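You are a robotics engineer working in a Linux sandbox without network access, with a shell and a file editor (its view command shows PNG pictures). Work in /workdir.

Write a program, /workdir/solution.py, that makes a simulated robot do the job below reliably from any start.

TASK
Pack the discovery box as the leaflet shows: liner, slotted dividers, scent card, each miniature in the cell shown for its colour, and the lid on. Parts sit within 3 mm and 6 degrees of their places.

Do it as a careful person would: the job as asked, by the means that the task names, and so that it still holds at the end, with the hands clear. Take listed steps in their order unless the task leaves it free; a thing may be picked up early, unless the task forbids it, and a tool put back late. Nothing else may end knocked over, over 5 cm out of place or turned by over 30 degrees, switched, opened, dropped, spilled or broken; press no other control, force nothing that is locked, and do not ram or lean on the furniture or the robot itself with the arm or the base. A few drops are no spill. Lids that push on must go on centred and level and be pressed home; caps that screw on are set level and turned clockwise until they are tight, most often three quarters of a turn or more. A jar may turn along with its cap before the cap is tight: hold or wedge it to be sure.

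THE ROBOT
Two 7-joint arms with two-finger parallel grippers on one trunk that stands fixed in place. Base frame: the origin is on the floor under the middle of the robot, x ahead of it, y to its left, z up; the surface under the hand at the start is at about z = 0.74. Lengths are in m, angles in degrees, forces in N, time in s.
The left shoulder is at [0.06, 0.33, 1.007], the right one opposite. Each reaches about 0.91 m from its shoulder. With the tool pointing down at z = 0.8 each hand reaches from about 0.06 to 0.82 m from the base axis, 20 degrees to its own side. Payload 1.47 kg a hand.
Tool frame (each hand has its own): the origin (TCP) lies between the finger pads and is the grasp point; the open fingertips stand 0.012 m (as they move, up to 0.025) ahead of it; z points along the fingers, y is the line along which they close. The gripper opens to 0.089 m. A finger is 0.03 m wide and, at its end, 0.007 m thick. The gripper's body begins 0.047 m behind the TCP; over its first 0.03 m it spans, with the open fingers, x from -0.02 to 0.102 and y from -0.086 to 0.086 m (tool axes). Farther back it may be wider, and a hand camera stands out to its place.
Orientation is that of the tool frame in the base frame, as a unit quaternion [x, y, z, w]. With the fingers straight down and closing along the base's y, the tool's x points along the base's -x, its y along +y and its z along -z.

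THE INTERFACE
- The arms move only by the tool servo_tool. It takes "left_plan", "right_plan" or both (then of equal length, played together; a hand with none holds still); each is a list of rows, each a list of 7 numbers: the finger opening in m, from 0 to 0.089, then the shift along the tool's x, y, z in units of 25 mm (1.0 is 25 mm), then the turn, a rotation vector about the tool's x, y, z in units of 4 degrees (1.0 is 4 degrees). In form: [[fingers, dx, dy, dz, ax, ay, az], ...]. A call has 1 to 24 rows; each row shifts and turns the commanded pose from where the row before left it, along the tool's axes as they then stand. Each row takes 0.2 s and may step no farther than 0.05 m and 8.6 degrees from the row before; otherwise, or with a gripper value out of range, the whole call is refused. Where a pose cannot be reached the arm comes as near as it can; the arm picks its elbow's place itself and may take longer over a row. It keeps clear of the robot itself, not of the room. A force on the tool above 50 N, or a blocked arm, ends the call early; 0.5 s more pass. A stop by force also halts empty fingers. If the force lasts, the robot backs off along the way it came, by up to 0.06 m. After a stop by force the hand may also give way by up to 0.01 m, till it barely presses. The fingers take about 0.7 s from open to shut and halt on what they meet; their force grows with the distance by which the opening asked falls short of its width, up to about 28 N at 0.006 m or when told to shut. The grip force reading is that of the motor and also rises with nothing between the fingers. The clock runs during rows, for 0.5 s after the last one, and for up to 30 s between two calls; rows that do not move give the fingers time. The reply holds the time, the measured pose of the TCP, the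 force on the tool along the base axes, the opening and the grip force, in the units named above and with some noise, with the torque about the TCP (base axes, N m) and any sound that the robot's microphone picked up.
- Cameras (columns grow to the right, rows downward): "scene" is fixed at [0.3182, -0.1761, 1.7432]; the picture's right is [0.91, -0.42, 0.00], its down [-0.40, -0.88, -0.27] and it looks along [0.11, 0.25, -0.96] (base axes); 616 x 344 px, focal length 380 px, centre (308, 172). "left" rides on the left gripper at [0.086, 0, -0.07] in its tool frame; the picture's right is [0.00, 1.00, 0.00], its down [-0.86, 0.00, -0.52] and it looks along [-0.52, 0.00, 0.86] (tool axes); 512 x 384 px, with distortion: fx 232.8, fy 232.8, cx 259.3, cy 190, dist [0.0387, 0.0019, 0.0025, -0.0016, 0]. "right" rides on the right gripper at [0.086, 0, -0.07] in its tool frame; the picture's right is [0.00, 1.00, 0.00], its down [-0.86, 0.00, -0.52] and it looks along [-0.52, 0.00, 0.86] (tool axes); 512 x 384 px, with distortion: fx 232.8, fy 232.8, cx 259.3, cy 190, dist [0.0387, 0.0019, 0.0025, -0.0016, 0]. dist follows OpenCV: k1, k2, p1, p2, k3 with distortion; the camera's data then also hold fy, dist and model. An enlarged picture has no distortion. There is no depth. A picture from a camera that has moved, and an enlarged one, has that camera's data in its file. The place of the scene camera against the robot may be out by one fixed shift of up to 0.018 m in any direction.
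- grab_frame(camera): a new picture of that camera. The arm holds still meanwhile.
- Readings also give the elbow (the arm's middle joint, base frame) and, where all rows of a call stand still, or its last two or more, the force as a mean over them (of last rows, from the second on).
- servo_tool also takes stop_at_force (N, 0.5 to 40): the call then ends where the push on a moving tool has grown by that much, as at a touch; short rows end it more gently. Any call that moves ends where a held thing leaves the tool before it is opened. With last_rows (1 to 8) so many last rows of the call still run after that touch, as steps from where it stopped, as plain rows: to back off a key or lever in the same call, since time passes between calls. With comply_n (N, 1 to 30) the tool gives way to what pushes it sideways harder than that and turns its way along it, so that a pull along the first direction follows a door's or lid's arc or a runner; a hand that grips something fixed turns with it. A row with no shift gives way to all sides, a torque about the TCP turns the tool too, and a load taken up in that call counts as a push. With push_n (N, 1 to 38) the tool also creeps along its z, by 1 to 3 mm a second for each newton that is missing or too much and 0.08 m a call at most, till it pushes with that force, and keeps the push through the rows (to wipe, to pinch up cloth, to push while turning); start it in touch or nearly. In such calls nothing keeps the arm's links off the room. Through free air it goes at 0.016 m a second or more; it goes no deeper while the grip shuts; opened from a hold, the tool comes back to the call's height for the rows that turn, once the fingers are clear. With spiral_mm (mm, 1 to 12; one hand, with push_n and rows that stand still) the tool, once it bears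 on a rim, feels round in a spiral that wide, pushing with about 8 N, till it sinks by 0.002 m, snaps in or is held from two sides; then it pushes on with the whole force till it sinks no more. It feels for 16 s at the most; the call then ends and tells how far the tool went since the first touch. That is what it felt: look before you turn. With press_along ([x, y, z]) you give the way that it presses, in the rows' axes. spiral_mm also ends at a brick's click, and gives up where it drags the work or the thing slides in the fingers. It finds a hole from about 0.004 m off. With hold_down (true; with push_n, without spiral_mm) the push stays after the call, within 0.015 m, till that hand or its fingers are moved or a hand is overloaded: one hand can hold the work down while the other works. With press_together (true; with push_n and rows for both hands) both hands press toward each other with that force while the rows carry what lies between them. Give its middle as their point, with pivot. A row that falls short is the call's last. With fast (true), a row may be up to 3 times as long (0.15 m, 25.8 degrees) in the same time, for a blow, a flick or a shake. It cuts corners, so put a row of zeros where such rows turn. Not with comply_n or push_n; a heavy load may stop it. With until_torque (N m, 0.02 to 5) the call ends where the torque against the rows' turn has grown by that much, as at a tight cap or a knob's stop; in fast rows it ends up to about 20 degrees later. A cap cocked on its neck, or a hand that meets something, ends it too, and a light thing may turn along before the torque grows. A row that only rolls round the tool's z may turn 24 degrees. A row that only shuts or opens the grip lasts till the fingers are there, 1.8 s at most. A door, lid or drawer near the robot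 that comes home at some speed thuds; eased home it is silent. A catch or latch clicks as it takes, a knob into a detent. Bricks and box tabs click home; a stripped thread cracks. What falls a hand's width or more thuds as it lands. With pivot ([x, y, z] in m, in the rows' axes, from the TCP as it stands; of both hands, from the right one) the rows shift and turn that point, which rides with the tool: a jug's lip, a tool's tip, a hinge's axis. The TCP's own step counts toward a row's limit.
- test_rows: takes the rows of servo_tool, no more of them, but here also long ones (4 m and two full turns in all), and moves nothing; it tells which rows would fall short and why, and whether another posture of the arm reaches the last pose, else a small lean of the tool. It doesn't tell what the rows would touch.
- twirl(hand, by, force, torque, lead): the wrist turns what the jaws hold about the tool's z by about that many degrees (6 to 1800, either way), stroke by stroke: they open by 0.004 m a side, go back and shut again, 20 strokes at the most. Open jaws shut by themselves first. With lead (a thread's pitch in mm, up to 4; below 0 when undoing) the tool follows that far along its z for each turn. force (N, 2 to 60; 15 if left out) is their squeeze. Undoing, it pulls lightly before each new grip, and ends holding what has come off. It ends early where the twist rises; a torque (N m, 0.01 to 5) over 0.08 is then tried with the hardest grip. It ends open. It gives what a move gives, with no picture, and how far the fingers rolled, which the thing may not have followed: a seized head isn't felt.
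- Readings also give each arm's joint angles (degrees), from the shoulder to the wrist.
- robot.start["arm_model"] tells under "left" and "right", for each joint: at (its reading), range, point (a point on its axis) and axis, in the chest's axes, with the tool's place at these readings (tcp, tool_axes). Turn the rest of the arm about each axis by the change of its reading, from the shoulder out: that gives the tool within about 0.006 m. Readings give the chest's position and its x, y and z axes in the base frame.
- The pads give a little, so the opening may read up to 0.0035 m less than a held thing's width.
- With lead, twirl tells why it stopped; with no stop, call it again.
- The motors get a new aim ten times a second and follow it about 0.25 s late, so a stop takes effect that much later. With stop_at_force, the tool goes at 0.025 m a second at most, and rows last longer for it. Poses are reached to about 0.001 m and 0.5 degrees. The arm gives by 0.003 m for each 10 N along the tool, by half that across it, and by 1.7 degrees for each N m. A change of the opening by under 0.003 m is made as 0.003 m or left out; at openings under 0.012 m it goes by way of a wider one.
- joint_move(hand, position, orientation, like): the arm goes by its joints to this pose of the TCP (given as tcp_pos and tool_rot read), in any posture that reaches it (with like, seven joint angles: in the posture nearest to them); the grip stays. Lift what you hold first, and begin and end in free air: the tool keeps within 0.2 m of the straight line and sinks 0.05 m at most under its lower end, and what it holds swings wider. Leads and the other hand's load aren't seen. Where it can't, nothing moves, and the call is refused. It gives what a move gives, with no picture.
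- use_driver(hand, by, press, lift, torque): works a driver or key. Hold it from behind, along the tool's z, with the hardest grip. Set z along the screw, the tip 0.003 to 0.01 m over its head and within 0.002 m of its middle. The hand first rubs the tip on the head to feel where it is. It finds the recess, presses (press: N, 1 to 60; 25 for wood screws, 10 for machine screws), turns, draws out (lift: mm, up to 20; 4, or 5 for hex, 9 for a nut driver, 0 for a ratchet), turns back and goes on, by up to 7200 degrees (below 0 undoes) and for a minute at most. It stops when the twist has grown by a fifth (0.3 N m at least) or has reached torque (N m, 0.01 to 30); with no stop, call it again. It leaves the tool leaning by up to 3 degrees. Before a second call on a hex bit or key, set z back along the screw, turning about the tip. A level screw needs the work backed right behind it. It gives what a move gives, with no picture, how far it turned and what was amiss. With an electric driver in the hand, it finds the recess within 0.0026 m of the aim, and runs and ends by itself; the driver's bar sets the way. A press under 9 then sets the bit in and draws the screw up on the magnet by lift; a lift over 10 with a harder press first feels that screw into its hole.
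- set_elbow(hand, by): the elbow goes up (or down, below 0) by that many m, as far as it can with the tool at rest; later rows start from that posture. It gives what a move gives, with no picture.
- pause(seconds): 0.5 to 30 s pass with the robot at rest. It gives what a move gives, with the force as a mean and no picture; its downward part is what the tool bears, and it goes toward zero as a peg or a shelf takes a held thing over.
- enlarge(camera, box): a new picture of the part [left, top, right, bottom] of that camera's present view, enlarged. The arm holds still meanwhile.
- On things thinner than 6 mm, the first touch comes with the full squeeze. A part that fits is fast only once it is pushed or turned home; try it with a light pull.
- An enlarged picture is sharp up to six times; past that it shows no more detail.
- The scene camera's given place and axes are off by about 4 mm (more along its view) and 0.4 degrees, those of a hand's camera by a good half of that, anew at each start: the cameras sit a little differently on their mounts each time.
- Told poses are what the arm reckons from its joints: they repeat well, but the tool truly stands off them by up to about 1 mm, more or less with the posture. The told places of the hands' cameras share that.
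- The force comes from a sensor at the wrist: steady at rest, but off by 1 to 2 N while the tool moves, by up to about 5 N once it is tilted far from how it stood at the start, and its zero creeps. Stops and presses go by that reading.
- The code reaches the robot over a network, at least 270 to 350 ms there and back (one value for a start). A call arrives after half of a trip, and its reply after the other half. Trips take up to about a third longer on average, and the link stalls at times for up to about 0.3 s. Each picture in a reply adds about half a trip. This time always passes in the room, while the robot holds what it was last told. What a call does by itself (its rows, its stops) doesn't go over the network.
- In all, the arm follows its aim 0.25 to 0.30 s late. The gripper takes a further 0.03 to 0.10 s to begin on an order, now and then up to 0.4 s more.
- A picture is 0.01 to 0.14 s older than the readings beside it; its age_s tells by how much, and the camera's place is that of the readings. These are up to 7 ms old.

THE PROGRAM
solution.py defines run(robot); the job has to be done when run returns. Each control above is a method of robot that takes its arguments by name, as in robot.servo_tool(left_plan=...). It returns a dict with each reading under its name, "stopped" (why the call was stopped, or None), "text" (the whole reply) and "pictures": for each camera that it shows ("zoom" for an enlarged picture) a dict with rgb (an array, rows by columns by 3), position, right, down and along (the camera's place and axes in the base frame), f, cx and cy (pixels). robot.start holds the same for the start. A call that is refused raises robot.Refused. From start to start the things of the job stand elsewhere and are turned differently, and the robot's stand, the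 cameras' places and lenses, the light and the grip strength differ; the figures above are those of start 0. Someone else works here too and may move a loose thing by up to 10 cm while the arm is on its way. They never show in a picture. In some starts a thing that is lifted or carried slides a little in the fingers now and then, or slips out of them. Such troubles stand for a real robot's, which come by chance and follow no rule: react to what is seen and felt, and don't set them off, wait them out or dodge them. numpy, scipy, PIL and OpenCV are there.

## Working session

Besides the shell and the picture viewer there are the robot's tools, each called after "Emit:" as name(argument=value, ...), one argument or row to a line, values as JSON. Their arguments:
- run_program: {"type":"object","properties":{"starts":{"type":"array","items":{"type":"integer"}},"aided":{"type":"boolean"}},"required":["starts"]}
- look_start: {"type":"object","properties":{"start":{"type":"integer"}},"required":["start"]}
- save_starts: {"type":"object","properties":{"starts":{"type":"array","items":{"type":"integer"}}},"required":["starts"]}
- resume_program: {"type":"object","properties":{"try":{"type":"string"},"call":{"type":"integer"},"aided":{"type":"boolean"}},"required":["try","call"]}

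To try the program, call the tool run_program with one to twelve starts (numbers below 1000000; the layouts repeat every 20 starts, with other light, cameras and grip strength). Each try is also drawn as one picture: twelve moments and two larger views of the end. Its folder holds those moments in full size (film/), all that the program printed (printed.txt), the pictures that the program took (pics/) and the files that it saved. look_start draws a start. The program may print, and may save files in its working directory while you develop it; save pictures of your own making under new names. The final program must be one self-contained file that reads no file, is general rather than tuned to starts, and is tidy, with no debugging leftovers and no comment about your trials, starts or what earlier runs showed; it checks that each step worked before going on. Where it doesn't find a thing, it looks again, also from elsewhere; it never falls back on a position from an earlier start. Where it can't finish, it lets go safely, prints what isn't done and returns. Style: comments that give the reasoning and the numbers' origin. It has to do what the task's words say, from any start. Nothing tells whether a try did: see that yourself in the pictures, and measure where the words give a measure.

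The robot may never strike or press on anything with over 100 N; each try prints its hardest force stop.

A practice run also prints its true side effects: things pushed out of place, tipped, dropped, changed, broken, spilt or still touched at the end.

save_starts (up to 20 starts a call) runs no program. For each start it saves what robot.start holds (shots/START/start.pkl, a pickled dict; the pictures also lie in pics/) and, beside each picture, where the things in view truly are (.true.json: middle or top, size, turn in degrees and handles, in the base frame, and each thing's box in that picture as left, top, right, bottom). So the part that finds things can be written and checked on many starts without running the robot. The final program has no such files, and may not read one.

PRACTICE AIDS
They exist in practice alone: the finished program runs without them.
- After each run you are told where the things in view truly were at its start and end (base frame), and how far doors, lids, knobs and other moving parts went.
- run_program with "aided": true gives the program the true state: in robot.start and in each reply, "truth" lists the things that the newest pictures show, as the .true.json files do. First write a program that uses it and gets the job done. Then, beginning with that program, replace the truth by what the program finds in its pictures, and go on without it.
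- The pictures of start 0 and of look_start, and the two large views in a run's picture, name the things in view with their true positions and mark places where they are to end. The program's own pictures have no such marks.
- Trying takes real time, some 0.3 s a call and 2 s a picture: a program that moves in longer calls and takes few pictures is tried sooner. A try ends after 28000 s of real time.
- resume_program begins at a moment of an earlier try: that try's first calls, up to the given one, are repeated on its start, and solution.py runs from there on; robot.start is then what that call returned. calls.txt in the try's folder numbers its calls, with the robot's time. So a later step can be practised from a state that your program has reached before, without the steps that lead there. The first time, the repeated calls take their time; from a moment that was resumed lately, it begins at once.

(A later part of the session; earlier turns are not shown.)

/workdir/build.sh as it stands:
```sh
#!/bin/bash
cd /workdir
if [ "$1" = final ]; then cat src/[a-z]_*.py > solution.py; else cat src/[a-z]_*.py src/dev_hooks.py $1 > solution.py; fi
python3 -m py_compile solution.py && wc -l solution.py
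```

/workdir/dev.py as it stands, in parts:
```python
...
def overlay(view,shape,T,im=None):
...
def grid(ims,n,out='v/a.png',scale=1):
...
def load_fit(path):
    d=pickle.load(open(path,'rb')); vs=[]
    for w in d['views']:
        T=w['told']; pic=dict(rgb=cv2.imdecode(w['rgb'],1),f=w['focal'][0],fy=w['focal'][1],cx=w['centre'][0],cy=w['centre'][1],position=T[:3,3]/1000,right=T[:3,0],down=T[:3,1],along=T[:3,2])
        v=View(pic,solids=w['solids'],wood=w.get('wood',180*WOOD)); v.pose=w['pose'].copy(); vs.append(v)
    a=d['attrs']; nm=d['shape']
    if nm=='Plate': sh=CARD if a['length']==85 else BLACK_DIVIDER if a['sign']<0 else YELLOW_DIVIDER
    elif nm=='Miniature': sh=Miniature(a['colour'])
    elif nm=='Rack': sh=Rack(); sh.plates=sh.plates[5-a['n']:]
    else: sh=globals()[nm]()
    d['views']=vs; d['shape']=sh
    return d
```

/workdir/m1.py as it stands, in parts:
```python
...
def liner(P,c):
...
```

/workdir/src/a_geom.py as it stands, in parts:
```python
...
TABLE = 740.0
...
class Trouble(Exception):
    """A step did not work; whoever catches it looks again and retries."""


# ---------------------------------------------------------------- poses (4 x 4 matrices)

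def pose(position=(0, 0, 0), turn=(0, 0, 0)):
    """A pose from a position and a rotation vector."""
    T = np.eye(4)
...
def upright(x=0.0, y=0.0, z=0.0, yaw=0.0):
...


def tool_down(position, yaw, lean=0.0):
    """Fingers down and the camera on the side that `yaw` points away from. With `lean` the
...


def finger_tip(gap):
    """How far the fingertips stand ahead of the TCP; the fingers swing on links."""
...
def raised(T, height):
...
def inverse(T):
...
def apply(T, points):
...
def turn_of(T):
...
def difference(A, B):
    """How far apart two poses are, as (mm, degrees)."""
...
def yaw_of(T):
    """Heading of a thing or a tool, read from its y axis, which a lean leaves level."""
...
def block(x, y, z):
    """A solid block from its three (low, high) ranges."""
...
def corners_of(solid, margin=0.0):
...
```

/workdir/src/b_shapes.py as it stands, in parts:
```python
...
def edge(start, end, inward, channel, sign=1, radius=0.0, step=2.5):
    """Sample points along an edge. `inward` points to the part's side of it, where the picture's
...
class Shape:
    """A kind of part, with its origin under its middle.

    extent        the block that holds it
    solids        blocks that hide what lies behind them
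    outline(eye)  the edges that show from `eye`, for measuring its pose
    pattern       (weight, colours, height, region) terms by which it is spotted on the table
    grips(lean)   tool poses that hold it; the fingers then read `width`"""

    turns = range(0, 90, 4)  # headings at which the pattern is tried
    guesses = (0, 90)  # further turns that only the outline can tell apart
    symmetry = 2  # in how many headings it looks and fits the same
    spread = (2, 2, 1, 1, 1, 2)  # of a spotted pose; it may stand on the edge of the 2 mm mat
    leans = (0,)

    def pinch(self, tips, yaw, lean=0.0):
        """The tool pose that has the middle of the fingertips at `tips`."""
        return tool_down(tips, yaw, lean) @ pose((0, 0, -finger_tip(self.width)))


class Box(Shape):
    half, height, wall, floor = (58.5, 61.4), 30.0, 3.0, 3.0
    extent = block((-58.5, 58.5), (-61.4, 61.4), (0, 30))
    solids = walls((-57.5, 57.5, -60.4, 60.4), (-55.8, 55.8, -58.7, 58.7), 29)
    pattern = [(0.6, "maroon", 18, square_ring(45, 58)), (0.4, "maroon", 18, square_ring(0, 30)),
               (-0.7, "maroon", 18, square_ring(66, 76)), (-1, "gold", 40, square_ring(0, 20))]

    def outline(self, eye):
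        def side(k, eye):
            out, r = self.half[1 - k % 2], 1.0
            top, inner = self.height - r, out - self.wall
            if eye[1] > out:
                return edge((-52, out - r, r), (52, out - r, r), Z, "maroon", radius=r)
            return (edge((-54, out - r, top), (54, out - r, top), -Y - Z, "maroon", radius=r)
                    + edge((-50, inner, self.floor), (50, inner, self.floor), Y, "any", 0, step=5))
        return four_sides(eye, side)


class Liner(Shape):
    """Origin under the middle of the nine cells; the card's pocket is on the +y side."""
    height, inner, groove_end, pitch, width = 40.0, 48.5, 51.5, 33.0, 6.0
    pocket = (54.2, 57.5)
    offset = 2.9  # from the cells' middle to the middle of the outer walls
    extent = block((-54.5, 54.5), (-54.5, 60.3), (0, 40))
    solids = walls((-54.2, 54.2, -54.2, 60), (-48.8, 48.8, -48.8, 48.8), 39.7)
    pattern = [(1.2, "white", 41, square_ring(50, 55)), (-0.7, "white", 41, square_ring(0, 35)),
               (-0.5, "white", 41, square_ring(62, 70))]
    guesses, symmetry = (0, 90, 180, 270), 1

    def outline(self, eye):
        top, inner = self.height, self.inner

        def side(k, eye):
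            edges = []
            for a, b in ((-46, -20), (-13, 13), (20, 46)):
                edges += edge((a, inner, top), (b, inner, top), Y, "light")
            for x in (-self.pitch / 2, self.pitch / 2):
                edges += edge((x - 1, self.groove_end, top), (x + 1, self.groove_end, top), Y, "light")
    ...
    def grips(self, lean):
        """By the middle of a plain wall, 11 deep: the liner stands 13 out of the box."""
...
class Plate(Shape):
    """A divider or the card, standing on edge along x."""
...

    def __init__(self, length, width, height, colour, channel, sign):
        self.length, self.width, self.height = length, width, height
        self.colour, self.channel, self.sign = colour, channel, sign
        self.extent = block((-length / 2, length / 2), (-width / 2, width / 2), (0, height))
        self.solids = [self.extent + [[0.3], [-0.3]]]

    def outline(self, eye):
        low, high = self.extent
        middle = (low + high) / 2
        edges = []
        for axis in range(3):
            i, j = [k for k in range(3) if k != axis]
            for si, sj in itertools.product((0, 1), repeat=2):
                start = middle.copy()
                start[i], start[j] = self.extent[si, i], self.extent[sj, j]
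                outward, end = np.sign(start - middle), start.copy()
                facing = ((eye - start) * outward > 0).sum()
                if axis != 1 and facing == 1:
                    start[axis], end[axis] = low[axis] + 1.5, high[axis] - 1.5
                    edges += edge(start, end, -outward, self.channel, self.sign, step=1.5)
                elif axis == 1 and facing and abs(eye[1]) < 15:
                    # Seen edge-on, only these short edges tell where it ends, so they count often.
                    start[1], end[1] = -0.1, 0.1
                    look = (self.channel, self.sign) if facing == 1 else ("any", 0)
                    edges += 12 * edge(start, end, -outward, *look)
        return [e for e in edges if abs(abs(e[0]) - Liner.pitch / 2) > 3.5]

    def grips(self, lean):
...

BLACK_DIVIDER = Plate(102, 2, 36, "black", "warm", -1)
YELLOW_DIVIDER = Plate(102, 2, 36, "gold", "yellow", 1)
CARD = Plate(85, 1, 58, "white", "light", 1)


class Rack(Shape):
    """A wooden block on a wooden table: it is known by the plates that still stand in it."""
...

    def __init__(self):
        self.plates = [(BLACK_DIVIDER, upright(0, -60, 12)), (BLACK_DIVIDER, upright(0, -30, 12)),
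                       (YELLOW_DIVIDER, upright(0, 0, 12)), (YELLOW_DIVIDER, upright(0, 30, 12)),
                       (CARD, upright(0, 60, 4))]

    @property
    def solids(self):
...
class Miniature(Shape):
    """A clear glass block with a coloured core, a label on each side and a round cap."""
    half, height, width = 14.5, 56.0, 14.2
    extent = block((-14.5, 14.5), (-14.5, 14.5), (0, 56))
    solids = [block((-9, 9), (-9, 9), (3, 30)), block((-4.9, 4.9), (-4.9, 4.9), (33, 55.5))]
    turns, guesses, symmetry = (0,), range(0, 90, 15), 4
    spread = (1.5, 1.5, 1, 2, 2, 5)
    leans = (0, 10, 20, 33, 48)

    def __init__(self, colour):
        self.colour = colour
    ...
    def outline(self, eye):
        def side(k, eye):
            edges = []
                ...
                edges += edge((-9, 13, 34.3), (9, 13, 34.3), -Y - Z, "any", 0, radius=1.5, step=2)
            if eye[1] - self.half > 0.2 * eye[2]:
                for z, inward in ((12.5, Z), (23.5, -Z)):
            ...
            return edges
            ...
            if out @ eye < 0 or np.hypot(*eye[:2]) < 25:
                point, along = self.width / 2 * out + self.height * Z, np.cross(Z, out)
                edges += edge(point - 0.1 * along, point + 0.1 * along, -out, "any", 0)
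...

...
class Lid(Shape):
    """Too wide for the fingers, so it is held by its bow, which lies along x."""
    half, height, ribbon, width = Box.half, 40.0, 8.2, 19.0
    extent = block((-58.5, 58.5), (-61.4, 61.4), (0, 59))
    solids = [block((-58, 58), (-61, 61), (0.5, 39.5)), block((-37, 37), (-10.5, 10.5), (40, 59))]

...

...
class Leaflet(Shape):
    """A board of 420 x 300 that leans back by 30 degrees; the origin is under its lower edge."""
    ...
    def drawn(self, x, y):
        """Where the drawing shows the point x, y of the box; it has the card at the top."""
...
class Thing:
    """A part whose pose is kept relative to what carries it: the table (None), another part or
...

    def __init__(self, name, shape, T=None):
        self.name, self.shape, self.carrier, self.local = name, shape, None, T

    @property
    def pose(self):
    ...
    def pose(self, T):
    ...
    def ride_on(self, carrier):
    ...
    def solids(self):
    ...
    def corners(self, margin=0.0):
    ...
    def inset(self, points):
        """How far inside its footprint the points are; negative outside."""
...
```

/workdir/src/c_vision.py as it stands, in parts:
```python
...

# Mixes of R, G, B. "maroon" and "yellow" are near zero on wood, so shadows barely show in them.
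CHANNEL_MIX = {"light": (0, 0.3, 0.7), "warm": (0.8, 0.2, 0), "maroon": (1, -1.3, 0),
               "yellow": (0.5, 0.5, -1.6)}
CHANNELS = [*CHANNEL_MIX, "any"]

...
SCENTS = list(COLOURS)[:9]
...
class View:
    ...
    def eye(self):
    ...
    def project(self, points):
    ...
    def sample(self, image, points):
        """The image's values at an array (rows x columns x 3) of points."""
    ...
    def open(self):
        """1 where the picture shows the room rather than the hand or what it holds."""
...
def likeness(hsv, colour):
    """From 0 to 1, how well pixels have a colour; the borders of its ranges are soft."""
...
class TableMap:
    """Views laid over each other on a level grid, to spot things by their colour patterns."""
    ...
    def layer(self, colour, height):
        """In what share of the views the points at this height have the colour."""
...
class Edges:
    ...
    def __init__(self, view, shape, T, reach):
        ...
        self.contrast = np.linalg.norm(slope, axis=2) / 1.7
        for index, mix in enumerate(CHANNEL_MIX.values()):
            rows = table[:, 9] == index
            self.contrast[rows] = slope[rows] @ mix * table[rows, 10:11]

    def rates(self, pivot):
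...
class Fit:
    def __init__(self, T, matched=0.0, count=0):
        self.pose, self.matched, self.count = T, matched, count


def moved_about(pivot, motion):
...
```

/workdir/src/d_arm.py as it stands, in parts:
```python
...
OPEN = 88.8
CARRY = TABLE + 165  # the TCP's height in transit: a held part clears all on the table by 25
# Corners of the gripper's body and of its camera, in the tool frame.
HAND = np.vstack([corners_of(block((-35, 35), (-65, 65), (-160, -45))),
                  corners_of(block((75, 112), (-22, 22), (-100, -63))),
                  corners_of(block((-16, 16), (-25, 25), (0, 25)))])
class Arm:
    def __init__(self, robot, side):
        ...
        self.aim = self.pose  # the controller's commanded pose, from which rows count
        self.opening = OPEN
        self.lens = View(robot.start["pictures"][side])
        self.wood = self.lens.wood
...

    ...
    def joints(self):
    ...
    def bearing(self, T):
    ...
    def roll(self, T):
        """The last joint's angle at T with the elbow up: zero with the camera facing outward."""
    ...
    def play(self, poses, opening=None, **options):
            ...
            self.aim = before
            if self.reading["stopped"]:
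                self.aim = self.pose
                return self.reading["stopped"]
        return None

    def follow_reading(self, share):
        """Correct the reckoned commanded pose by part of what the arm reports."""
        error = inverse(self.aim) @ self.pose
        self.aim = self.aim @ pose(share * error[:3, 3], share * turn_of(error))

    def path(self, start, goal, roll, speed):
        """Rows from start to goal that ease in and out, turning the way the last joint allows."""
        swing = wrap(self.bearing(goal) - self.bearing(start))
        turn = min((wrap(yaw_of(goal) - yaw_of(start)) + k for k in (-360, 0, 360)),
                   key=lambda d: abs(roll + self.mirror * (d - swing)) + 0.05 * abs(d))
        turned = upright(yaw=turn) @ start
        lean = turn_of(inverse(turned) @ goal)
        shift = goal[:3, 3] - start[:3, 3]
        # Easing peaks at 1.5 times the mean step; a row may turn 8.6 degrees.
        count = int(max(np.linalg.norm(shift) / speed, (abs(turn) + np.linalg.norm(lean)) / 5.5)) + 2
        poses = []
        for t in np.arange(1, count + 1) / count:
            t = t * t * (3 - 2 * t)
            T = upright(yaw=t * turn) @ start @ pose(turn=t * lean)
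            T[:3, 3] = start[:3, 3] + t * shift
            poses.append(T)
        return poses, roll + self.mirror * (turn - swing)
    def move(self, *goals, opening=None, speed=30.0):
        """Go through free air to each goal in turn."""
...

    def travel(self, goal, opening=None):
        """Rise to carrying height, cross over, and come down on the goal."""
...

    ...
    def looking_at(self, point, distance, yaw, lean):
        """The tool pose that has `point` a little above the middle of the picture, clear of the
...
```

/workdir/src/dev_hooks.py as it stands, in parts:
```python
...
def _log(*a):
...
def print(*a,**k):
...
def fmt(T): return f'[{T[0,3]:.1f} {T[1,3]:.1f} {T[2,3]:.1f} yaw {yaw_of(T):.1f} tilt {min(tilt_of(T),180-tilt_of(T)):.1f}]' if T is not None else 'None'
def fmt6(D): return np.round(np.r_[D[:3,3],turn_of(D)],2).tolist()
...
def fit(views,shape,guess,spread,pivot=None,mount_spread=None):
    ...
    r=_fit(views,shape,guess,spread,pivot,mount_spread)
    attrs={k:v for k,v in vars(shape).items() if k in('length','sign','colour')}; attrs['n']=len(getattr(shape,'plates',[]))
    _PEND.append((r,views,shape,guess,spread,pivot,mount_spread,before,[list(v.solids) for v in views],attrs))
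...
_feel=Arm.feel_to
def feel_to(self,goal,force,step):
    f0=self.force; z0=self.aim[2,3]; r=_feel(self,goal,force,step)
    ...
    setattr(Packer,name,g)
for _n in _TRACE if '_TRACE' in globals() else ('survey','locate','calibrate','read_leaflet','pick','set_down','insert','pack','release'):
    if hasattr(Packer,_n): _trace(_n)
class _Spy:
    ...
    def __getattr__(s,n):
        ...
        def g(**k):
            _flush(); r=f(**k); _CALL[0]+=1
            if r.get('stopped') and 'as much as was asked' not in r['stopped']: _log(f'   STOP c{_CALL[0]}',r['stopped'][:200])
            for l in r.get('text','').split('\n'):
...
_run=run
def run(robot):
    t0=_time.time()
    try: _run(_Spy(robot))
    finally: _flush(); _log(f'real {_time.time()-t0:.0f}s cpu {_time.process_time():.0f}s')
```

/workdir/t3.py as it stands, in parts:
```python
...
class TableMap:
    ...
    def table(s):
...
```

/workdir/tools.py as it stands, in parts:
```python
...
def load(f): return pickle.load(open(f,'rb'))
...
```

```bash
cd /workdir && cp -r src old/src2 && python3 - <<'EOF'
p='src/a_geom.py'; s=open(p).read()
s=s.replace('''    """A step did not work; whoever catches it looks again and retries."""
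''','''    """A step did not work; whoever catches it looks again and retries."""
''')
open(p,'w').write(s)

p='src/c_vision.py'; s=open(p).read()
s=s.replace('''# Mixes of R, G, B. "maroon" and "yellow" are near zero on wood, so shadows barely show in them.
CHANNEL_MIX = {"light": (0, 0.3, 0.7), "warm": (0.8, 0.2, 0), "maroon": (1, -1.3, 0),
               "yellow": (0.5, 0.5, -1.6)}
''','''# Mixes of R, G, B, of which the best counts. "maroon" and "yellow" are near zero on wood, so
# shadows barely show in them. "black" is for dark grey against wood, white or maroon.
CHANNEL_MIX = {"light": [(0, 0.3, 0.7)], "maroon": [(1, -1.3, 0)], "yellow": [(0.5, 0.5, -1.6)],
               "black": [(-0.8, -0.2, 0), (-1, 1, 0)]}
''')
s=s.replace('''        for index, mix in enumerate(CHANNEL_MIX.values()):
            rows = table[:, 9] == index
            self.contrast[rows] = slope[rows] @ mix * table[rows, 10:11]
''','''        for index, mixes in enumerate(CHANNEL_MIX.values()):
            rows = table[:, 9] == index
            self.contrast[rows] = (slope[rows] @ np.transpose(mixes)).max(2) * table[rows, 10:11]
''')
s=s.replace('''        self.pose, self.matched, self.count = T, matched, count
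''','''        self.pose, self.matched, self.count = T, matched, count
        self.merit = matched * count / (count + 20)  # a few samples match too easily
''')
open(p,'w').write(s)

p='src/b_shapes.py'; s=open(p).read()
s=s.replace('''BLACK_DIVIDER = Plate(102, 2, 36, "black", "warm", -1)
YELLOW_DIVIDER = Plate(102, 2, 36, "gold", "yellow", 1)
CARD = Plate(85, 1, 58, "white", "light", 1)
''','''BLACK_DIVIDER = Plate(102, 2, 36, "black", "black")
# Its fingers do not fit between the black dividers, so it is let go 9 above home.
YELLOW_DIVIDER = Plate(102, 2, 36, "gold", "yellow", stop_short=9)
CARD = Plate(85, 1, 58, "white", "light")
''')
s=s.replace('''    def __init__(self, length, width, height, colour, channel, sign):
        self.length, self.width, self.height = length, width, height
        self.colour, self.channel, self.sign = colour, channel, sign
''','''    def __init__(self, length, width, height, colour, channel, stop_short=0):
        self.length, self.width, self.height = length, width, height
        self.colour, self.channel, self.stop_short = colour, channel, stop_short
''')
s=s.replace("self.channel, self.sign, step=1.5)","self.channel, step=1.5)").replace("look = (self.channel, self.sign) if","look = (self.channel, 1) if")
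s=s.replace('''    leans = (0,)

''','''    leans = (0,)
    mouth = 40.0  # how far above home its foot meets the seat: the liner's height
    peek = 0.0  # a wide part hides its seat from the camera, so it first hovers this far short
    stop_short = 0.0

''')
s=s.replace('''    guesses, symmetry = (0, 90, 180, 270), 1
''','''    guesses, symmetry = (0, 90, 180, 270), 1
    mouth, peek = Box.height - Box.floor, 40.0
''')
s=s.replace('''    half, height, wall, floor = (58.5, 61.4), 30.0, 3.0, 3.0
''','''    half, height, wall, floor = (58.5, 61.4), 30.0, 3.0, 3.5
''')
s=s.replace('''    def __init__(self):
        self.plates = [(BLACK_DIVIDER, upright(0, -60, 12)), (BLACK_DIVIDER, upright(0, -30, 12)),
                       (YELLOW_DIVIDER, upright(0, 0, 12)), (YELLOW_DIVIDER, upright(0, 30, 12)),
                       (CARD, upright(0, 60, 4))]
''','''    def __init__(self, stock):
        self.stock = stock

    @property
    def plates(self):
        return [(thing.shape, thing.local) for thing in self.stock
                if getattr(thing.carrier, "shape", None) is self]
''')
s=s.replace("half, height, width = 14.5, 56.0, 14.2","half, height, width, cap_top = 14.5, 56.0, 15.2, 7.1")
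s=s.replace("self.width / 2 * out + self.height * Z","self.cap_top * out + self.height * Z")
s=s.replace("if eye[1] - self.half > 0.2 * eye[2]:","if eye[1] - self.half > 0.16 * eye[2]:")
s=s.replace('''    extent = block((-58.5, 58.5), (-61.4, 61.4), (0, 59))
''','''    mouth, peek = Liner.height + Box.floor - Box.height, 50.0
    extent = block((-58.5, 58.5), (-61.4, 61.4), (0, 59))
''')
s=s.replace('''    def __init__(self, name, shape, T=None):
        self.name, self.shape, self.carrier, self.local = name, shape, None, T
''','''    def __init__(self, name, shape, T=None, carrier=None):
        self.name, self.shape, self.local, self.carrier = name, shape, T, carrier
''')
open(p,'w').write(s)

p='src/d_arm.py'; s=open(p).read()
a=s.index("    def travel(self, goal"); b=s.index("    def feel_to(")
s=s[:a]+s[b:]
s=s.replace('''        self.opening = OPEN
''','''        self.opening, self.load = OPEN, None
''')
s=s.replace('''            if self.reading["stopped"]:
                self.aim = self.pose
                return self.reading["stopped"]
        return None
''','''            if self.reading["stopped"]:
                self.aim = self.pose
            self.check_load()
            if self.reading["stopped"]:
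                return self.reading["stopped"]
        return None

    def check_load(self):
        """The pads give by up to 3.5; fingers that are closer than that have lost their load."""
        if self.load and (self.gap < max(self.load.shape.width - 5, 0.5)
                          or "left the tool" in (self.reading["stopped"] or "")):
            thing = self.load
            self.let_go(None)
            raise Dropped(f"the {thing.name} slipped out of the fingers")

    def let_go(self, carrier):
        self.load.ride_on(carrier)
        self.load = None

    def untwist(self):
        """Long servo moves wind up the shoulder; a joint move at the rest pose undoes that."""
        self.reading = self.robot.joint_move(
            hand=self.side, position=list(self.rest[:3, 3] / 1000), like=REST_JOINTS,
            orientation=list(Rotation.from_matrix(self.rest[:3, :3]).as_quat()))
        self.aim = self.pose
''')
s=s.replace('''# Corners of the gripper's body''','''REST_JOINTS = [-15, -40, 0, 136, 0, 84, -15]  # elbow up, hand down, all rolls near their middle
# Corners of the gripper's body''')
open(p,'w').write(s)
p='src/a_geom.py'; s=open(p).read()
s=s.replace('''retries."""

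''','''retries."""


class Dropped(Trouble):
    pass

''',1)
open(p,'w').write(s)
EOF
cat > src/e_job.py <<'EOF'
# ---------------------------------------------------------------- the bench: what is where

class Bench:
    """The things on the table, and moving the arms among them."""

    def __init__(self, robot):
        self.arms = self.left, self.right = Arm(robot, "left"), Arm(robot, "right")
        self.leaflet, self.lid = Thing("leaflet", Leaflet()), Thing("lid", Lid())
        self.box, self.liner = Thing("box", Box()), Thing("liner", Liner())
        self.plates = []
        self.rack = Thing("rack", Rack(self.plates))
        self.plates += [Thing(name, shape, upright(0, y, z), self.rack) for name, shape, y, z in (
            ("first black divider", BLACK_DIVIDER, -60, 12),
            ("second black divider", BLACK_DIVIDER, -30, 12),
            ("first yellow divider", YELLOW_DIVIDER, 0, 12),
            ("second yellow divider", YELLOW_DIVIDER, 30, 12), ("scent card", CARD, 60, 4))]
        self.miniatures = {c: Thing(c + " miniature", Miniature(c)) for c in SCENTS}
        # In this order they are spotted: what is found first rules out its place for the rest.
        self.things = [self.leaflet, self.lid, self.box, self.rack, self.liner,
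                       *self.miniatures.values(), *self.plates]
        self.base = self.box  # what the next part is set into or onto
        self.table = self.bare = None

    def strain(self, arm, T):
        """How awkward a tool pose is: about 0.1 if easy, infinite if it cannot be done."""
        slack = min(arm.slack(T), arm.slack(raised(T, max(CARRY - T[2, 3], 0))))
        if slack < 6 or abs(arm.roll(T)) > 150 or not self.is_clear(T):
            return np.inf
        # What stands beyond our table is unknown, so a low hand should not hang over its edge.
        hand = apply(T, HAND)
        overhang = -self.table.inset(hand[hand[:, 2] < TABLE + 140]).min(initial=0)
        across = max(-arm.mirror * T[1, 3], 0)
        return (arm.roll(T) / 130) ** 4 + 8 / slack + overhang / 30 + across / 300

    def is_clear(self, T):
        """Whether the hand stays 15 away from the leaflet."""
        x, y, z = apply(inverse(self.leaflet.pose @ Leaflet.board) @ T, HAND).T
        return not np.any((abs(x) < 225) & (y > -15) & (z < 315))

    def go(self, arm, goal, opening=None):
        """Take an arm somewhere over the table, with the other one out of its way."""
        for other in self.arms:
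            if other is not arm:
                self.park(other)
        self.travel(arm, goal, opening)

    def travel(self, arm, goal, opening=None):
        """Rise to carrying height, cross over and come down; if the leaflet is in the way, cross
        by way of a point nearer to the robot."""
        up, over = (raised(T, max(CARRY - T[2, 3], 0)) for T in (arm.aim, goal))
        route = [up, over, goal]
        if self.table and not all(map(self.is_clear, arm.path(up, over, arm.joints[6], 30)[0])):
            nearer = up.copy()
            nearer[:3, 3] = (self.leaflet.pose[0, 3] - 200, (up[1, 3] + over[1, 3]) / 2, CARRY + 40)
            route.insert(1, nearer)
        arm.move(*route, opening=opening)

    def park(self, arm):
        if difference(arm.aim, arm.rest)[0] > 10:
            self.travel(arm, arm.rest)
            if abs(arm.joints[2]) > 70:
                arm.untwist()


class Lookout(Bench):
    """Finding things with the hands' cameras."""

    def picture(self, arm, points=None):
        view = arm.picture(points)
        view.solids += arm.load.solids() if arm.load else []
        return view

    def survey(self, shift=0.0):
        """Look over the whole table with the free hands and spot all that stands loose on it."""
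        views = []
        for arm in self.arms:
            if not arm.load:
                m = arm.mirror
                for x, y, lean in ((380, 270, 20), (630, 250, 30), (460 + 40 * m, 0, 30 + 5 * m)):
                    self.go(arm, tool_down((x - shift, y * m, TABLE + 330), 180, lean), OPEN)
                    views.append(arm.picture())
        chart = TableMap(views, (150, -650), (1000, 550))
        if self.table is None:
            self.outline_table(chart)
        loose = [thing for thing in self.things if thing.carrier is None]
        for i, thing in enumerate(loose):
            if thing.local is None or thing is not self.leaflet:
                self.spot(thing, chart, loose[:i], thing.shape.turns)

    def outline_table(self, chart):
        """The table is the rectangle round all wide stretches of wood."""
        wood = chart.layer("wood", 0) > 0.7
        wide = ndimage.binary_opening(wood, np.ones((21, 21)))
        middle, size, yaw = cv2.minAreaRect(chart.points[wide][:, :2].astype(np.float32))
        self.table = Thing("table", Shape(), upright(*middle, TABLE, yaw))
        self.table.shape.extent = block(*(np.array([-0.5, 0.5]) * s for s in (*size, 0)))
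        self.bare = chart.points[ndimage.distance_transform_edt(wood) * chart.cell > 40][::23]

    def spot(self, thing, chart, others, turns):
        """Update a thing's pose from its colour pattern, away from the others' places."""
        allowed = self.table.inset(chart.points) > (60 if thing is self.leaflet else 5)
        for other in others:
            if other is not thing and other.local is not None:
                allowed &= other.inset(chart.points) < -8
        T, score = chart.spot(thing.shape, allowed, turns)
        if score < 0.3:
            return False
        thing.pose = raised(T, 0.7 if thing.carrier is None else 4)
        return True

    def spot_near(self, thing, view, radius, turns):
        middle, reach = thing.pose[:2, 3], radius + np.abs(thing.shape.extent[:, 0]).max() + 40
        chart = TableMap([view], middle - reach, middle + reach)
        others = [t for t in self.things[:5] if t.carrier is None and t is not thing.carrier]
        before = thing.pose
        if self.spot(thing, chart, others, turns) \
                and np.linalg.norm(thing.pose[:2, 3] - middle) < radius:
            return True
        thing.pose = before
        return False

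    def viewpoints(self, thing, arm, distance):
        """Tool poses for looking at a thing, as (strain, pose), the easiest first."""
        middle = apply(thing.pose, thing.shape.extent.mean(0))
        found = []
        for yaw, lean in itertools.product(range(0, 360, 30), (0, 55)):
            T = arm.looking_at(middle, distance + 0.8 * lean, yaw, lean)
            cost = self.strain(arm, T) + lean / 100
            if cost < np.inf:
                found.append((cost, T))
        return sorted(found, key=lambda option: option[0])

    def measure(self, thing, arm):
        """Fit a thing from where the hand is. Returns the view, or None if it isn't there."""
        shape, before = thing.shape, thing.pose
        view = self.picture(arm, thing.corners(25))
        turns = shape.turns if shape.symmetry == 4 else yaw_of(before) + np.arange(-8, 9, 2)
        if self.spot_near(thing, view, 25, turns):
            best = max((fit([view], shape, thing.pose @ upright(yaw=turn), shape.spread)
                        for turn in shape.guesses), key=lambda f: f.merit)
            best = fit([view], shape, best.pose, shape.spread)
            if best.merit > 0.55:
                thing.pose = best.pose
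                return view
        thing.pose = before
        return None

    def locate(self, thing, arms):
        """Measure a thing from close by. If it is not where it was, look round there from higher
        up, and then over the whole table. Returns the close view."""
        distance = 200 if isinstance(thing.shape, Miniature) else 250
        tried = []
        for attempt in range(5):
            options = [(cost + rank + sum(difference(T, old)[1] < 45 for old in tried), arm, T)
                       for rank, arm in enumerate(arms) if not arm.load
                       for cost, T in self.viewpoints(thing, arm, distance)]
            if options:
                _, arm, T = min(options, key=lambda option: option[0])
                tried.append(T)
                self.go(arm, T, OPEN)
                view = self.measure(thing, arm)
                if view:
                    return view
                print(f"The {thing.name} is not where it was; looking for it.")
                self.go(arm, (self.viewpoints(thing, arm, 380) or [(0, T)])[0][1])
                if attempt != 2 and self.spot_near(thing, self.picture(arm), 150, thing.shape.turns):
                    continue
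            self.survey(20 * attempt)
        raise Lost(f"the {thing.name} was not found")

    def locate_in_rack(self, plate, arms):
        """A plate has 3 of play along its slot and leans a little, so it gets a fit of its own."""
        view = self.locate(self.rack, arms)
        view.solids += [(self.rack.pose, Rack.extent)]
        view.solids += [solid for other in self.plates if other is not plate
                        and other.carrier is self.rack for solid in other.solids()]
        result = fit([view], plate.shape, plate.pose, (1.5, 0.5, 0.2, 1.5, 0.2, 0.7),
                     plate.pose @ upright(z=12))
        if result.matched < 0.6:
            raise Lost(f"the {plate.name} is not in its slot")
        plate.pose = result.pose

    def calibrate(self, arm):
        """A hand's camera sits up to 3 mm off its told place. Views of one thing from several
        sides only agree once that is allowed for."""
        kinds = (self.liner, self.lid, self.box)
        for thing in sorted(kinds, key=lambda t: -sum(c < 1 for c, _ in self.viewpoints(t, arm, 250))):
            views, used = [self.locate(thing, [arm])], [arm.aim]
            for _ in range(3):
                _, T = max(self.viewpoints(thing, arm, 250), key=lambda option: min(
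                    difference(option[1], old)[1] for old in used) - 30 * option[0])
                self.go(arm, T)
                used.append(T)
                views.append(self.picture(arm, thing.corners(10)))
            result = fit(views, thing.shape, thing.pose, (3, 3, 1, 1, 1, 2),
                         mount_spread=(2.5, 2.5, 2.5, 0.25, 0.25, 0.25))
            if result.matched > 0.85:
                thing.pose, arm.mount_error = result.pose, inverse(views[0].told) @ views[0].pose
                return
        raise Trouble(f"the {arm.side} camera could not be calibrated")

    def read_leaflet(self):
        """The colours of the nine cells, row by row from the card, out of the drawing "from above"."""
        shape = self.leaflet.shape
        for yaw, lean in ((0, 75), (15, 68), (-15, 68), (0, 55)):
            middle = apply(self.leaflet.pose, shape.drawn(0, 0))
            heading = yaw_of(self.leaflet.pose) - 90 + yaw
            arm = min(self.arms, key=lambda a: self.strain(a, a.looking_at(middle, 300, heading, lean)))
            self.go(arm, arm.looking_at(middle, 300, heading, lean))
            view = arm.picture(middle + corners_of(np.zeros((2, 3)), 45))
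            frame = fit([view], shape, self.leaflet.pose, (4, 4, 1, 0.3, 0.3, 1),
                        upright(*middle, yaw_of(self.leaflet.pose)))
            # Each dot is a cap 14 wide; the paper beside the drawing is the reference for white.
            spots = [[shape.drawn(x + dx, y - Liner.offset + dy) for dx in (-2, 2) for dy in (-2, 2)]
                     for y in (33, 0, -33) for x in (-33, 0, 33)]
            paper = [[shape.drawn(x, y) for x in (-75, 75) for y in (-30, 30)]]
            rgb = np.median(view.sample(view.smooth, apply(frame.pose, spots + paper)), 1)
            hsv = cv2.cvtColor((1.2 * rgb[None, :9] / rgb[9]).astype(np.float32), cv2.COLOR_RGB2HSV)
            match = np.array([likeness(hsv[0], colour) for colour in SCENTS]).T
            cells, colours = optimize.linear_sum_assignment(-match)
            if frame.matched > 0.7 and np.sort(match[cells, colours])[1] > 0.5:
                return [SCENTS[k] for k in colours]
        raise Trouble("the leaflet could not be read")

    def measure_held(self, arm, view):
        """Fit the load, which may have slid or turned between the pads."""
        thing, pads = arm.load, arm.pose @ pose((0, 0, finger_tip(arm.gap) - 6))
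        view.solids = arm.solids()
        spread = np.array([0.8, 0.4, 0.8, 0.5, 1.2, 1.5 if thing.shape.symmetry == 4 else 0.6])
        best = fit([view], thing.shape, thing.pose, spread, pads)
        if best.matched < 0.8:
            wider = fit([view], thing.shape, thing.pose, spread * (4, 1, 4, 1, 4, 2), pads)
            best = wider if wider.matched > best.matched + 0.05 else best
        if best.matched < 0.5:
            raise Trouble(f"the {thing.name} does not sit in the fingers as it should")
        thing.pose = best.pose

    def measure_base(self, arm):
        """Fit the box or liner from where the hand is. Returns the view, or None if it has gone."""
        view = self.picture(arm, self.base.corners(6))
        view.solids += [solid for thing in self.things if thing.carrier is self.base
                        for solid in thing.solids()]
        result = fit([view], self.base.shape, self.base.pose, (1.5, 1.5, 0.7, 0.5, 0.5, 0.8))
        if result.matched > 0.6:
            self.base.pose = result.pose
            return view
        return None


class Planner(Lookout):
    """Choosing the arm, the grip and the way round in which a part goes into its seat."""

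    def best_grip(self, arm, shape, T, lean):
        """The easiest way to hold a shape at T, as (strain, grip)."""
        return min(((self.strain(arm, T @ grip), grip) for grip in shape.grips(lean)),
                   key=lambda option: option[0])

    def best_seat(self, arm, shape, grip, seat):
        """The easiest of a seat's equal turns for a grip, as (strain, turned seat)."""
        options = []
        for k in range(shape.symmetry):
            turned = seat @ upright(yaw=360 * k / shape.symmetry)
            cost = self.strain(arm, self.base.pose @ turned @ grip)
            if isinstance(shape, Miniature):
                # Next to the card there is room only for fingers that close along it.
                across = abs((turned @ grip)[1, 1])
                cost += np.inf if seat[1, 3] > 30 and across > 0.3 else across * (1 - across) * 4
            options.append((cost, turned))
        return min(options, key=lambda option: option[0])

    def direct_plans(self, shape, T, seat):
        """All ways to take a shape from T to a seat in one go, as (cost, arm, grip). A lean adds
        reach, but beyond 20 degrees the fingers would not clear the cells."""
        plans = []
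        for arm, lean in itertools.product(self.arms, shape.leans[:3]):
            for grip in shape.grips(lean):
                cost = self.strain(arm, T @ grip)
                if cost < np.inf:
                    cost += self.best_seat(arm, shape, grip, seat)[0]
                plans.append((cost + (lean / 10) ** 2, arm, grip))
        return plans

    def free_spots(self, thing):
        """Places of bare wood with room for a thing, and for the fingers round it."""
        room = np.abs(thing.shape.extent[:, 0]).max() * 1.4 + 25
        spots = self.bare[self.table.inset(self.bare) > room]
        for other in self.things:
            if other is not thing and other.carrier is None:
                spots = spots[other.inset(spots) < -room]
        return spots

    def plan(self, thing, seat):
        """Which arm takes a thing by which grip, and the spot on the table where it has to be
        set down for a new grip (None if it can go straight to its seat)."""
        shape, T = thing.shape, thing.pose
        cost, arm, grip = min(self.direct_plans(shape, T, seat), key=lambda plan: plan[0])
        plans = [(cost, arm, grip, None)]
        if cost > 2.5 and not isinstance(shape, Plate):
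            spots = self.free_spots(thing)
            spots = spots[np.argsort(np.linalg.norm(spots - (450, 0, TABLE), axis=1))[:120:6]]
            onward = [min(plan[0] for plan in self.direct_plans(shape, upright(*spot), seat))
                      for spot in spots]
            for arm, lean in itertools.product(self.arms, shape.leans):
                cost, grip = self.best_grip(arm, shape, T, lean)
                for spot, rest in zip(spots, onward):
                    place = upright(*spot, arm.bearing(upright(*spot)) + 180 - yaw_of(grip))
                    plans.append((2 + cost + lean / 50 + self.strain(arm, place @ grip) + rest,
                                  arm, grip, place))
        cost, *plan = min(plans, key=lambda plan: plan[0])
        if cost == np.inf:
            raise Lost(f"the {thing.name} is out of reach")
        return plan

    def likely_arms(self, thing, seat):
        """The arms, the one that will probably take the thing first."""
        plans = self.direct_plans(thing.shape, thing.pose, seat)
        return sorted(self.arms, key=lambda arm: min(
            [cost for cost, by, _ in plans if by is arm]
            + [9 + np.linalg.norm(thing.pose[:3, 3] - arm.shoulder)]))


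# ---------------------------------------------------------------- the job

# The seats leave 0.5 to 1 of play, about what the arm errs by: where it is blocked, try beside.
NUDGES = ((0, 0), (0, 0), (0.8, 0), (-0.8, 0), (0, 0.8), (0, -0.8), (1.3, 1.3), (-1.3, -1.3),
          (1.3, -1.3), (-1.3, 1.3))


class Packer(Planner):
    def pick(self, arm, thing, grip):
        """Come straight down with the fingers 5 clear on each side, shut them and lift."""
        shape, T = thing.shape, thing.pose @ grip
        clearance = TABLE + 70 - apply(T, HAND)[:, 2].min()  # nothing on the table is over 62 high
        self.go(arm, raised(T, max(clearance, 20)), opening=shape.width + 10)
        if arm.feel_to(T, 4, 2.5) > 2:
            arm.move(raised(arm.aim, 40))
            raise Trouble(f"the fingers met something above the {thing.name}")
        arm.grip(0)
        if not -3.5 < arm.gap - shape.width < 1.5 or arm.gap < 0.5:
            arm.grip(max(arm.gap, shape.width) + 8)
            arm.move(raised(arm.aim, 50))
            raise Trouble(f"the fingers missed the {thing.name}")
        # The pads centre and square it; only the hand's error along them stays.
        error = inverse(arm.pose) @ T
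        thing.local = pose(error[:3, 3] * (1, 0, 1), turn_of(error) * Y) @ inverse(grip)
        thing.carrier, arm.load = arm, thing
        if arm.feel_to(raised(arm.aim, 20), 10, 4):
            raise Trouble(f"the {thing.name} did not come free")

    def release(self, arm, carrier):
        opening = arm.load.shape.width + 6.5
        arm.let_go(carrier)
        arm.grip(opening)
        arm.move(raised(arm.aim, 30))

    def set_down(self, arm, place):
        thing = arm.load

        def at(height):
            return raised(place, height) @ inverse(thing.local)
        self.go(arm, at(68))
        if arm.feel_to(at(6), 4, 4):
            raise Trouble(f"the spot for the {thing.name} is not free")
        arm.feel_to(at(-3), 3, 0.8)
        self.release(arm, None)

    def line_up(self, arm, seat):
        """Hover over the seat and measure both it and the load. Returns the seat as it is used."""
        thing, shape = arm.load, arm.load.shape
        for _ in range(3):
            cost, turned = self.best_seat(arm, shape, inverse(thing.local), seat)
            if cost == np.inf:
                raise Trouble(f"the seat of the {thing.name} is out of this hand's reach")
            foot = self.base.pose @ turned
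            hover = raised(foot, TABLE + 72 - foot[2, 3]) @ inverse(thing.local)  # over the card
            self.go(arm, hover @ pose((-shape.peek, 0, 0)))
            view = self.measure_base(arm)
            if view:
                if not shape.peek:
                    near = apply(thing.local, corners_of(shape.extent, 6))
                    view = arm.picture(apply(arm.pose, [*near[near[:, 0] > -30], (0, 0, 10)]))
                self.measure_held(arm, view)
                foot = self.base.pose @ turned
                arm.move(raised(foot, TABLE + 72 - foot[2, 3]) @ inverse(thing.local))
                return turned
            self.locate(self.base, self.arms)
        raise Trouble(f"the {self.base.name} does not show under the {thing.name}")

    def insert(self, arm, seat):
        """Lower the load into its seat by feel. Returns how far above home it was let go."""
        thing, shape = arm.load, arm.load.shape
        for nudge in NUDGES:
            turned = self.line_up(arm, seat)
            home = self.base.pose @ upright(*nudge) @ turned @ inverse(thing.local)
            arm.move(raised(home, shape.mouth + 4))
            arm.move(raised(home, shape.mouth + 3))
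            if not (arm.feel_to(raised(home, shape.mouth - 6), 4, 0.8)
                    or arm.feel_to(raised(home, max(shape.stop_short, 4)), 5, 2) > 1.5):
                if not shape.stop_short:
                    arm.feel_to(raised(home, -4), 3, 0.7)
                height = arm.pose[2, 3] - home[2, 3]
                # The mat lies 4 under the box's floor: without a floor the box has been moved.
                if height > -3 and (shape.peek or self.measure_base(arm)):
                    self.release(arm, self.base)
                    thing.local = turned
                    return height
            arm.feel_to(raised(arm.aim, home[2, 3] + shape.mouth + 4 - arm.aim[2, 3]), 10, 4)
        raise Trouble(f"the {thing.name} does not go in")

    def press(self, arm, thing, top, force):
        """Push a part home with shut fingers. Returns how far above home it stays."""
        T = thing.pose @ tool_down((0, 0, top + finger_tip(0)), 0)
        T = min((T @ upright(yaw=yaw) for yaw in (0, 180)), key=lambda t: difference(t, arm.aim)[1])
        arm.move(raised(T, 16), opening=0)
        arm.feel_to(raised(T, -6), force, 1)
        height = arm.pose[2, 3] - T[2, 3]
        arm.move(raised(T, 30))
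        return height

    def fetch(self, thing, seat):
        """Find a thing and take it, with a grip that will do for its seat. Returns the arm."""
        for _ in range(3):
            arms = self.likely_arms(thing, seat)
            if thing in self.plates:
                self.locate_in_rack(thing, arms)
            else:
                self.locate(thing, arms)
            arm, grip, place = self.plan(thing, seat)
            self.pick(arm, thing, grip)
            if place is None:
                return arm
            self.set_down(arm, place)
        raise Trouble(f"the {thing.name} gives no grip that suits its seat")

    def pack(self, thing, seat):
        slot = thing.local
        for _ in range(8):
            try:
                arm = thing.carrier if thing.carrier in self.arms else self.fetch(thing, seat)
                height = self.insert(arm, seat)
                if thing is self.lid:
                    self.press(arm, thing, 59, 10)
                elif thing in self.plates[:4] and height > 2:
                    self.press(arm, thing, thing.shape.height, 5)
                return
            except Dropped as trouble:
                print(f"Trouble: {trouble}.")
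                thing.pose = upright(*thing.pose[:2, 3], TABLE, yaw_of(thing.pose))
                if thing in self.plates:
                    thing.carrier, thing.local = self.rack, slot
            except Lost:
                raise
            except Trouble as trouble:
                print(f"Trouble: {trouble}.")
        raise Trouble(f"the {thing.name} could not be packed")

    def work(self):
        for arm in self.arms[::-1]:
            self.park(arm)
        self.survey()
        colours = self.read_leaflet()
        for arm in self.arms[::-1]:
            self.calibrate(arm)
        self.locate(self.box, self.arms)
        seats = [upright(yaw=yaw) @ upright(0, -Liner.offset, Box.floor) for yaw in (0, 180)]
        self.pack(self.liner, min(seats, key=lambda seat: self.best_grip(
            self.left, CARD, self.box.pose @ seat @ upright(0, 56), 0)[0]))
        self.liner.ride_on(None)
        self.box.ride_on(self.liner)
        self.base = self.liner
        half = Liner.pitch / 2
        for plate, seat in zip(self.plates, (upright(0, half), upright(0, -half), upright(half, yaw=90),
                                             upright(-half, yaw=90), upright(0, np.mean(Liner.pocket)))):
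            self.pack(plate, seat)
        for colour, (y, x) in zip(colours, itertools.product((33, 0, -33), (-33, 0, 33))):
            self.pack(self.miniatures[colour], upright(x, y))
        self.pack(self.lid, upright(0, Liner.offset, Box.height - Box.floor))
        for arm in self.arms:
            self.park(arm)


def run(robot):
    try:
        Packer(robot).work()
    except Trouble as trouble:
        print("Not done:", trouble)
EOF
python3 - <<'EOF'
p='/workdir/src/a_geom.py'; s=open(p).read()
s=s.replace('''class Dropped(Trouble):
    pass
''','''class Dropped(Trouble):
    """What a hand held has left it."""


class Lost(Trouble):
    """Trying again will not help."""
''')
open(p,'w').write(s)
p='/workdir/src/dev_hooks.py'; s=open(p).read()
s=s.replace("'pack','release')","'pack','release','press','line_up')")
s=s.replace("in('length','sign','colour')","in('length','colour')")
s=s.replace("""            if r.get('stopped') and 'as much as was asked' not in r['stopped']: _log(f'   STOP c{_CALL[0]}',r['stopped'][:200])""",
"""            if r.get('stopped') and 'as much as was asked' not in r['stopped']: _log(f'   STOP c{_CALL[0]}',r['stopped'][:200],r['left_tcp_pos'],r['right_tcp_pos'],r['left_finger_gap'],r['right_finger_gap'])
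            if n=='joint_move': _log('   joint_move',r[k['hand']+'_joint angles'],r[k['hand']+'_tcp_pos'],f'c{_CALL[0]}')""")
s=s.replace("""    try: _run(_Spy(robot))
""","""    try: _run(_Spy(robot))
    except Exception:
        import traceback; print(traceback.format_exc()[-900:])
""")
open(p,'w').write(s)
p='/workdir/dev.py'; s=open(p).read()
s=s.replace("BLACK_DIVIDER if a['sign']<0 else","BLACK_DIVIDER if a['colour']=='black' else")
s=s.replace("sh=Rack(); sh.plates=sh.plates[5-a['n']:]","""
        b=Bench(type('R',(),dict(start=pickle.load(open('shots/0/start.pkl','rb'))))); sh=b.rack.shape
        for t in b.plates[:5-a['n']]: t.carrier=None""")
open(p,'w').write(s)
EOF
cat > t7.py <<'EOF'
from dev import *
for f in sys.argv[1:]:
    d=load_fit(f); pv=d['guess'] if d['pivot'] is None else d['pivot']
    r=fit(d['views'],d['shape'],d['guess'],d['spread'],d['pivot'],d['mount_spread'])
    print(f,f"was {d['matched']:.2f} now {r.matched:.2f} n={r.count}",fmt(r.pose),fmt6(inverse(pv)@r.pose@inverse(d['guess'])@pv))
EOF
./build.sh && python3 t7.py runs/012_start106/fits/01[01347]*.pkl runs/012_start106/fits/034*.pkl; grep -n "sound\|Sound" -i runs/012_start106/log.txt | head
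```

```text
1473 solution.py
runs/012_start106/fits/010_Rack.pkl was 0.95 now 0.98 n=407 [454.0 338.2 738.5 yaw -81.1 tilt 0.2] [0.06, -0.17, -0.24, -0.1, -0.07, 0.01]
runs/012_start106/fits/011_Plate.pkl was 0.96 now 0.96 n=53 [394.4 328.9 750.4 yaw -80.7 tilt 0.4] [0.06, -0.28, -0.06, -0.35, -0.02, 0.4]
runs/012_start106/fits/013_Plate.pkl was 0.74 now 0.75 n=101 [582.6 89.5 809.8 yaw -88.2 tilt 0.7] [-0.72, -0.38, 0.26, 0.02, 0.25, -0.89]
runs/012_start106/fits/014_Rack.pkl was 0.98 now 0.99 n=356 [453.5 338.6 739.4 yaw -80.3 tilt 0.2] [-0.08, -0.17, -0.34, -0.07, 0.12, 0.02]
runs/012_start106/fits/017_Plate.pkl was 0.52 now 0.58 n=105 [617.4 87.5 811.6 yaw -88.2 tilt 1.3] [1.62, -0.45, 0.5, 0.33, -1.36, -0.33]
runs/012_start106/fits/034_Miniature.pkl was 1.00 now 0.98 n=118 [767.6 -261.8 740.6 yaw 41.1 tilt 0.2] [-1.35, 1.12, 0.15, 1.07, 1.31, -3.9]
```

```bash
cd /workdir && cat > t8.py <<'EOF'
from dev import *
ims=[]
for f in sys.argv[1:]:
    d=load_fit(f); v=d['views'][-1]
    r=fit(d['views'],d['shape'],d['guess'],d['spread'],d['pivot'],d['mount_spread'])
    u=v.project(apply(r.pose,corners_of(d['shape'].extent))); c=int(np.clip(np.median(u[:,0]),60,450))
    for im in (v.rgb[:,:,::-1].copy(),overlay(v,d['shape'],d['guess']),overlay(v,d['shape'],r.pose)):
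        ims.append(cv2.resize(im[:300,c-35:c+35],None,fx=3,fy=3,interpolation=cv2.INTER_CUBIC))
grid(ims,6)
EOF
python3 t8.py runs/012_start106/fits/01[37]*.pkl
```

```text
(no output)
```

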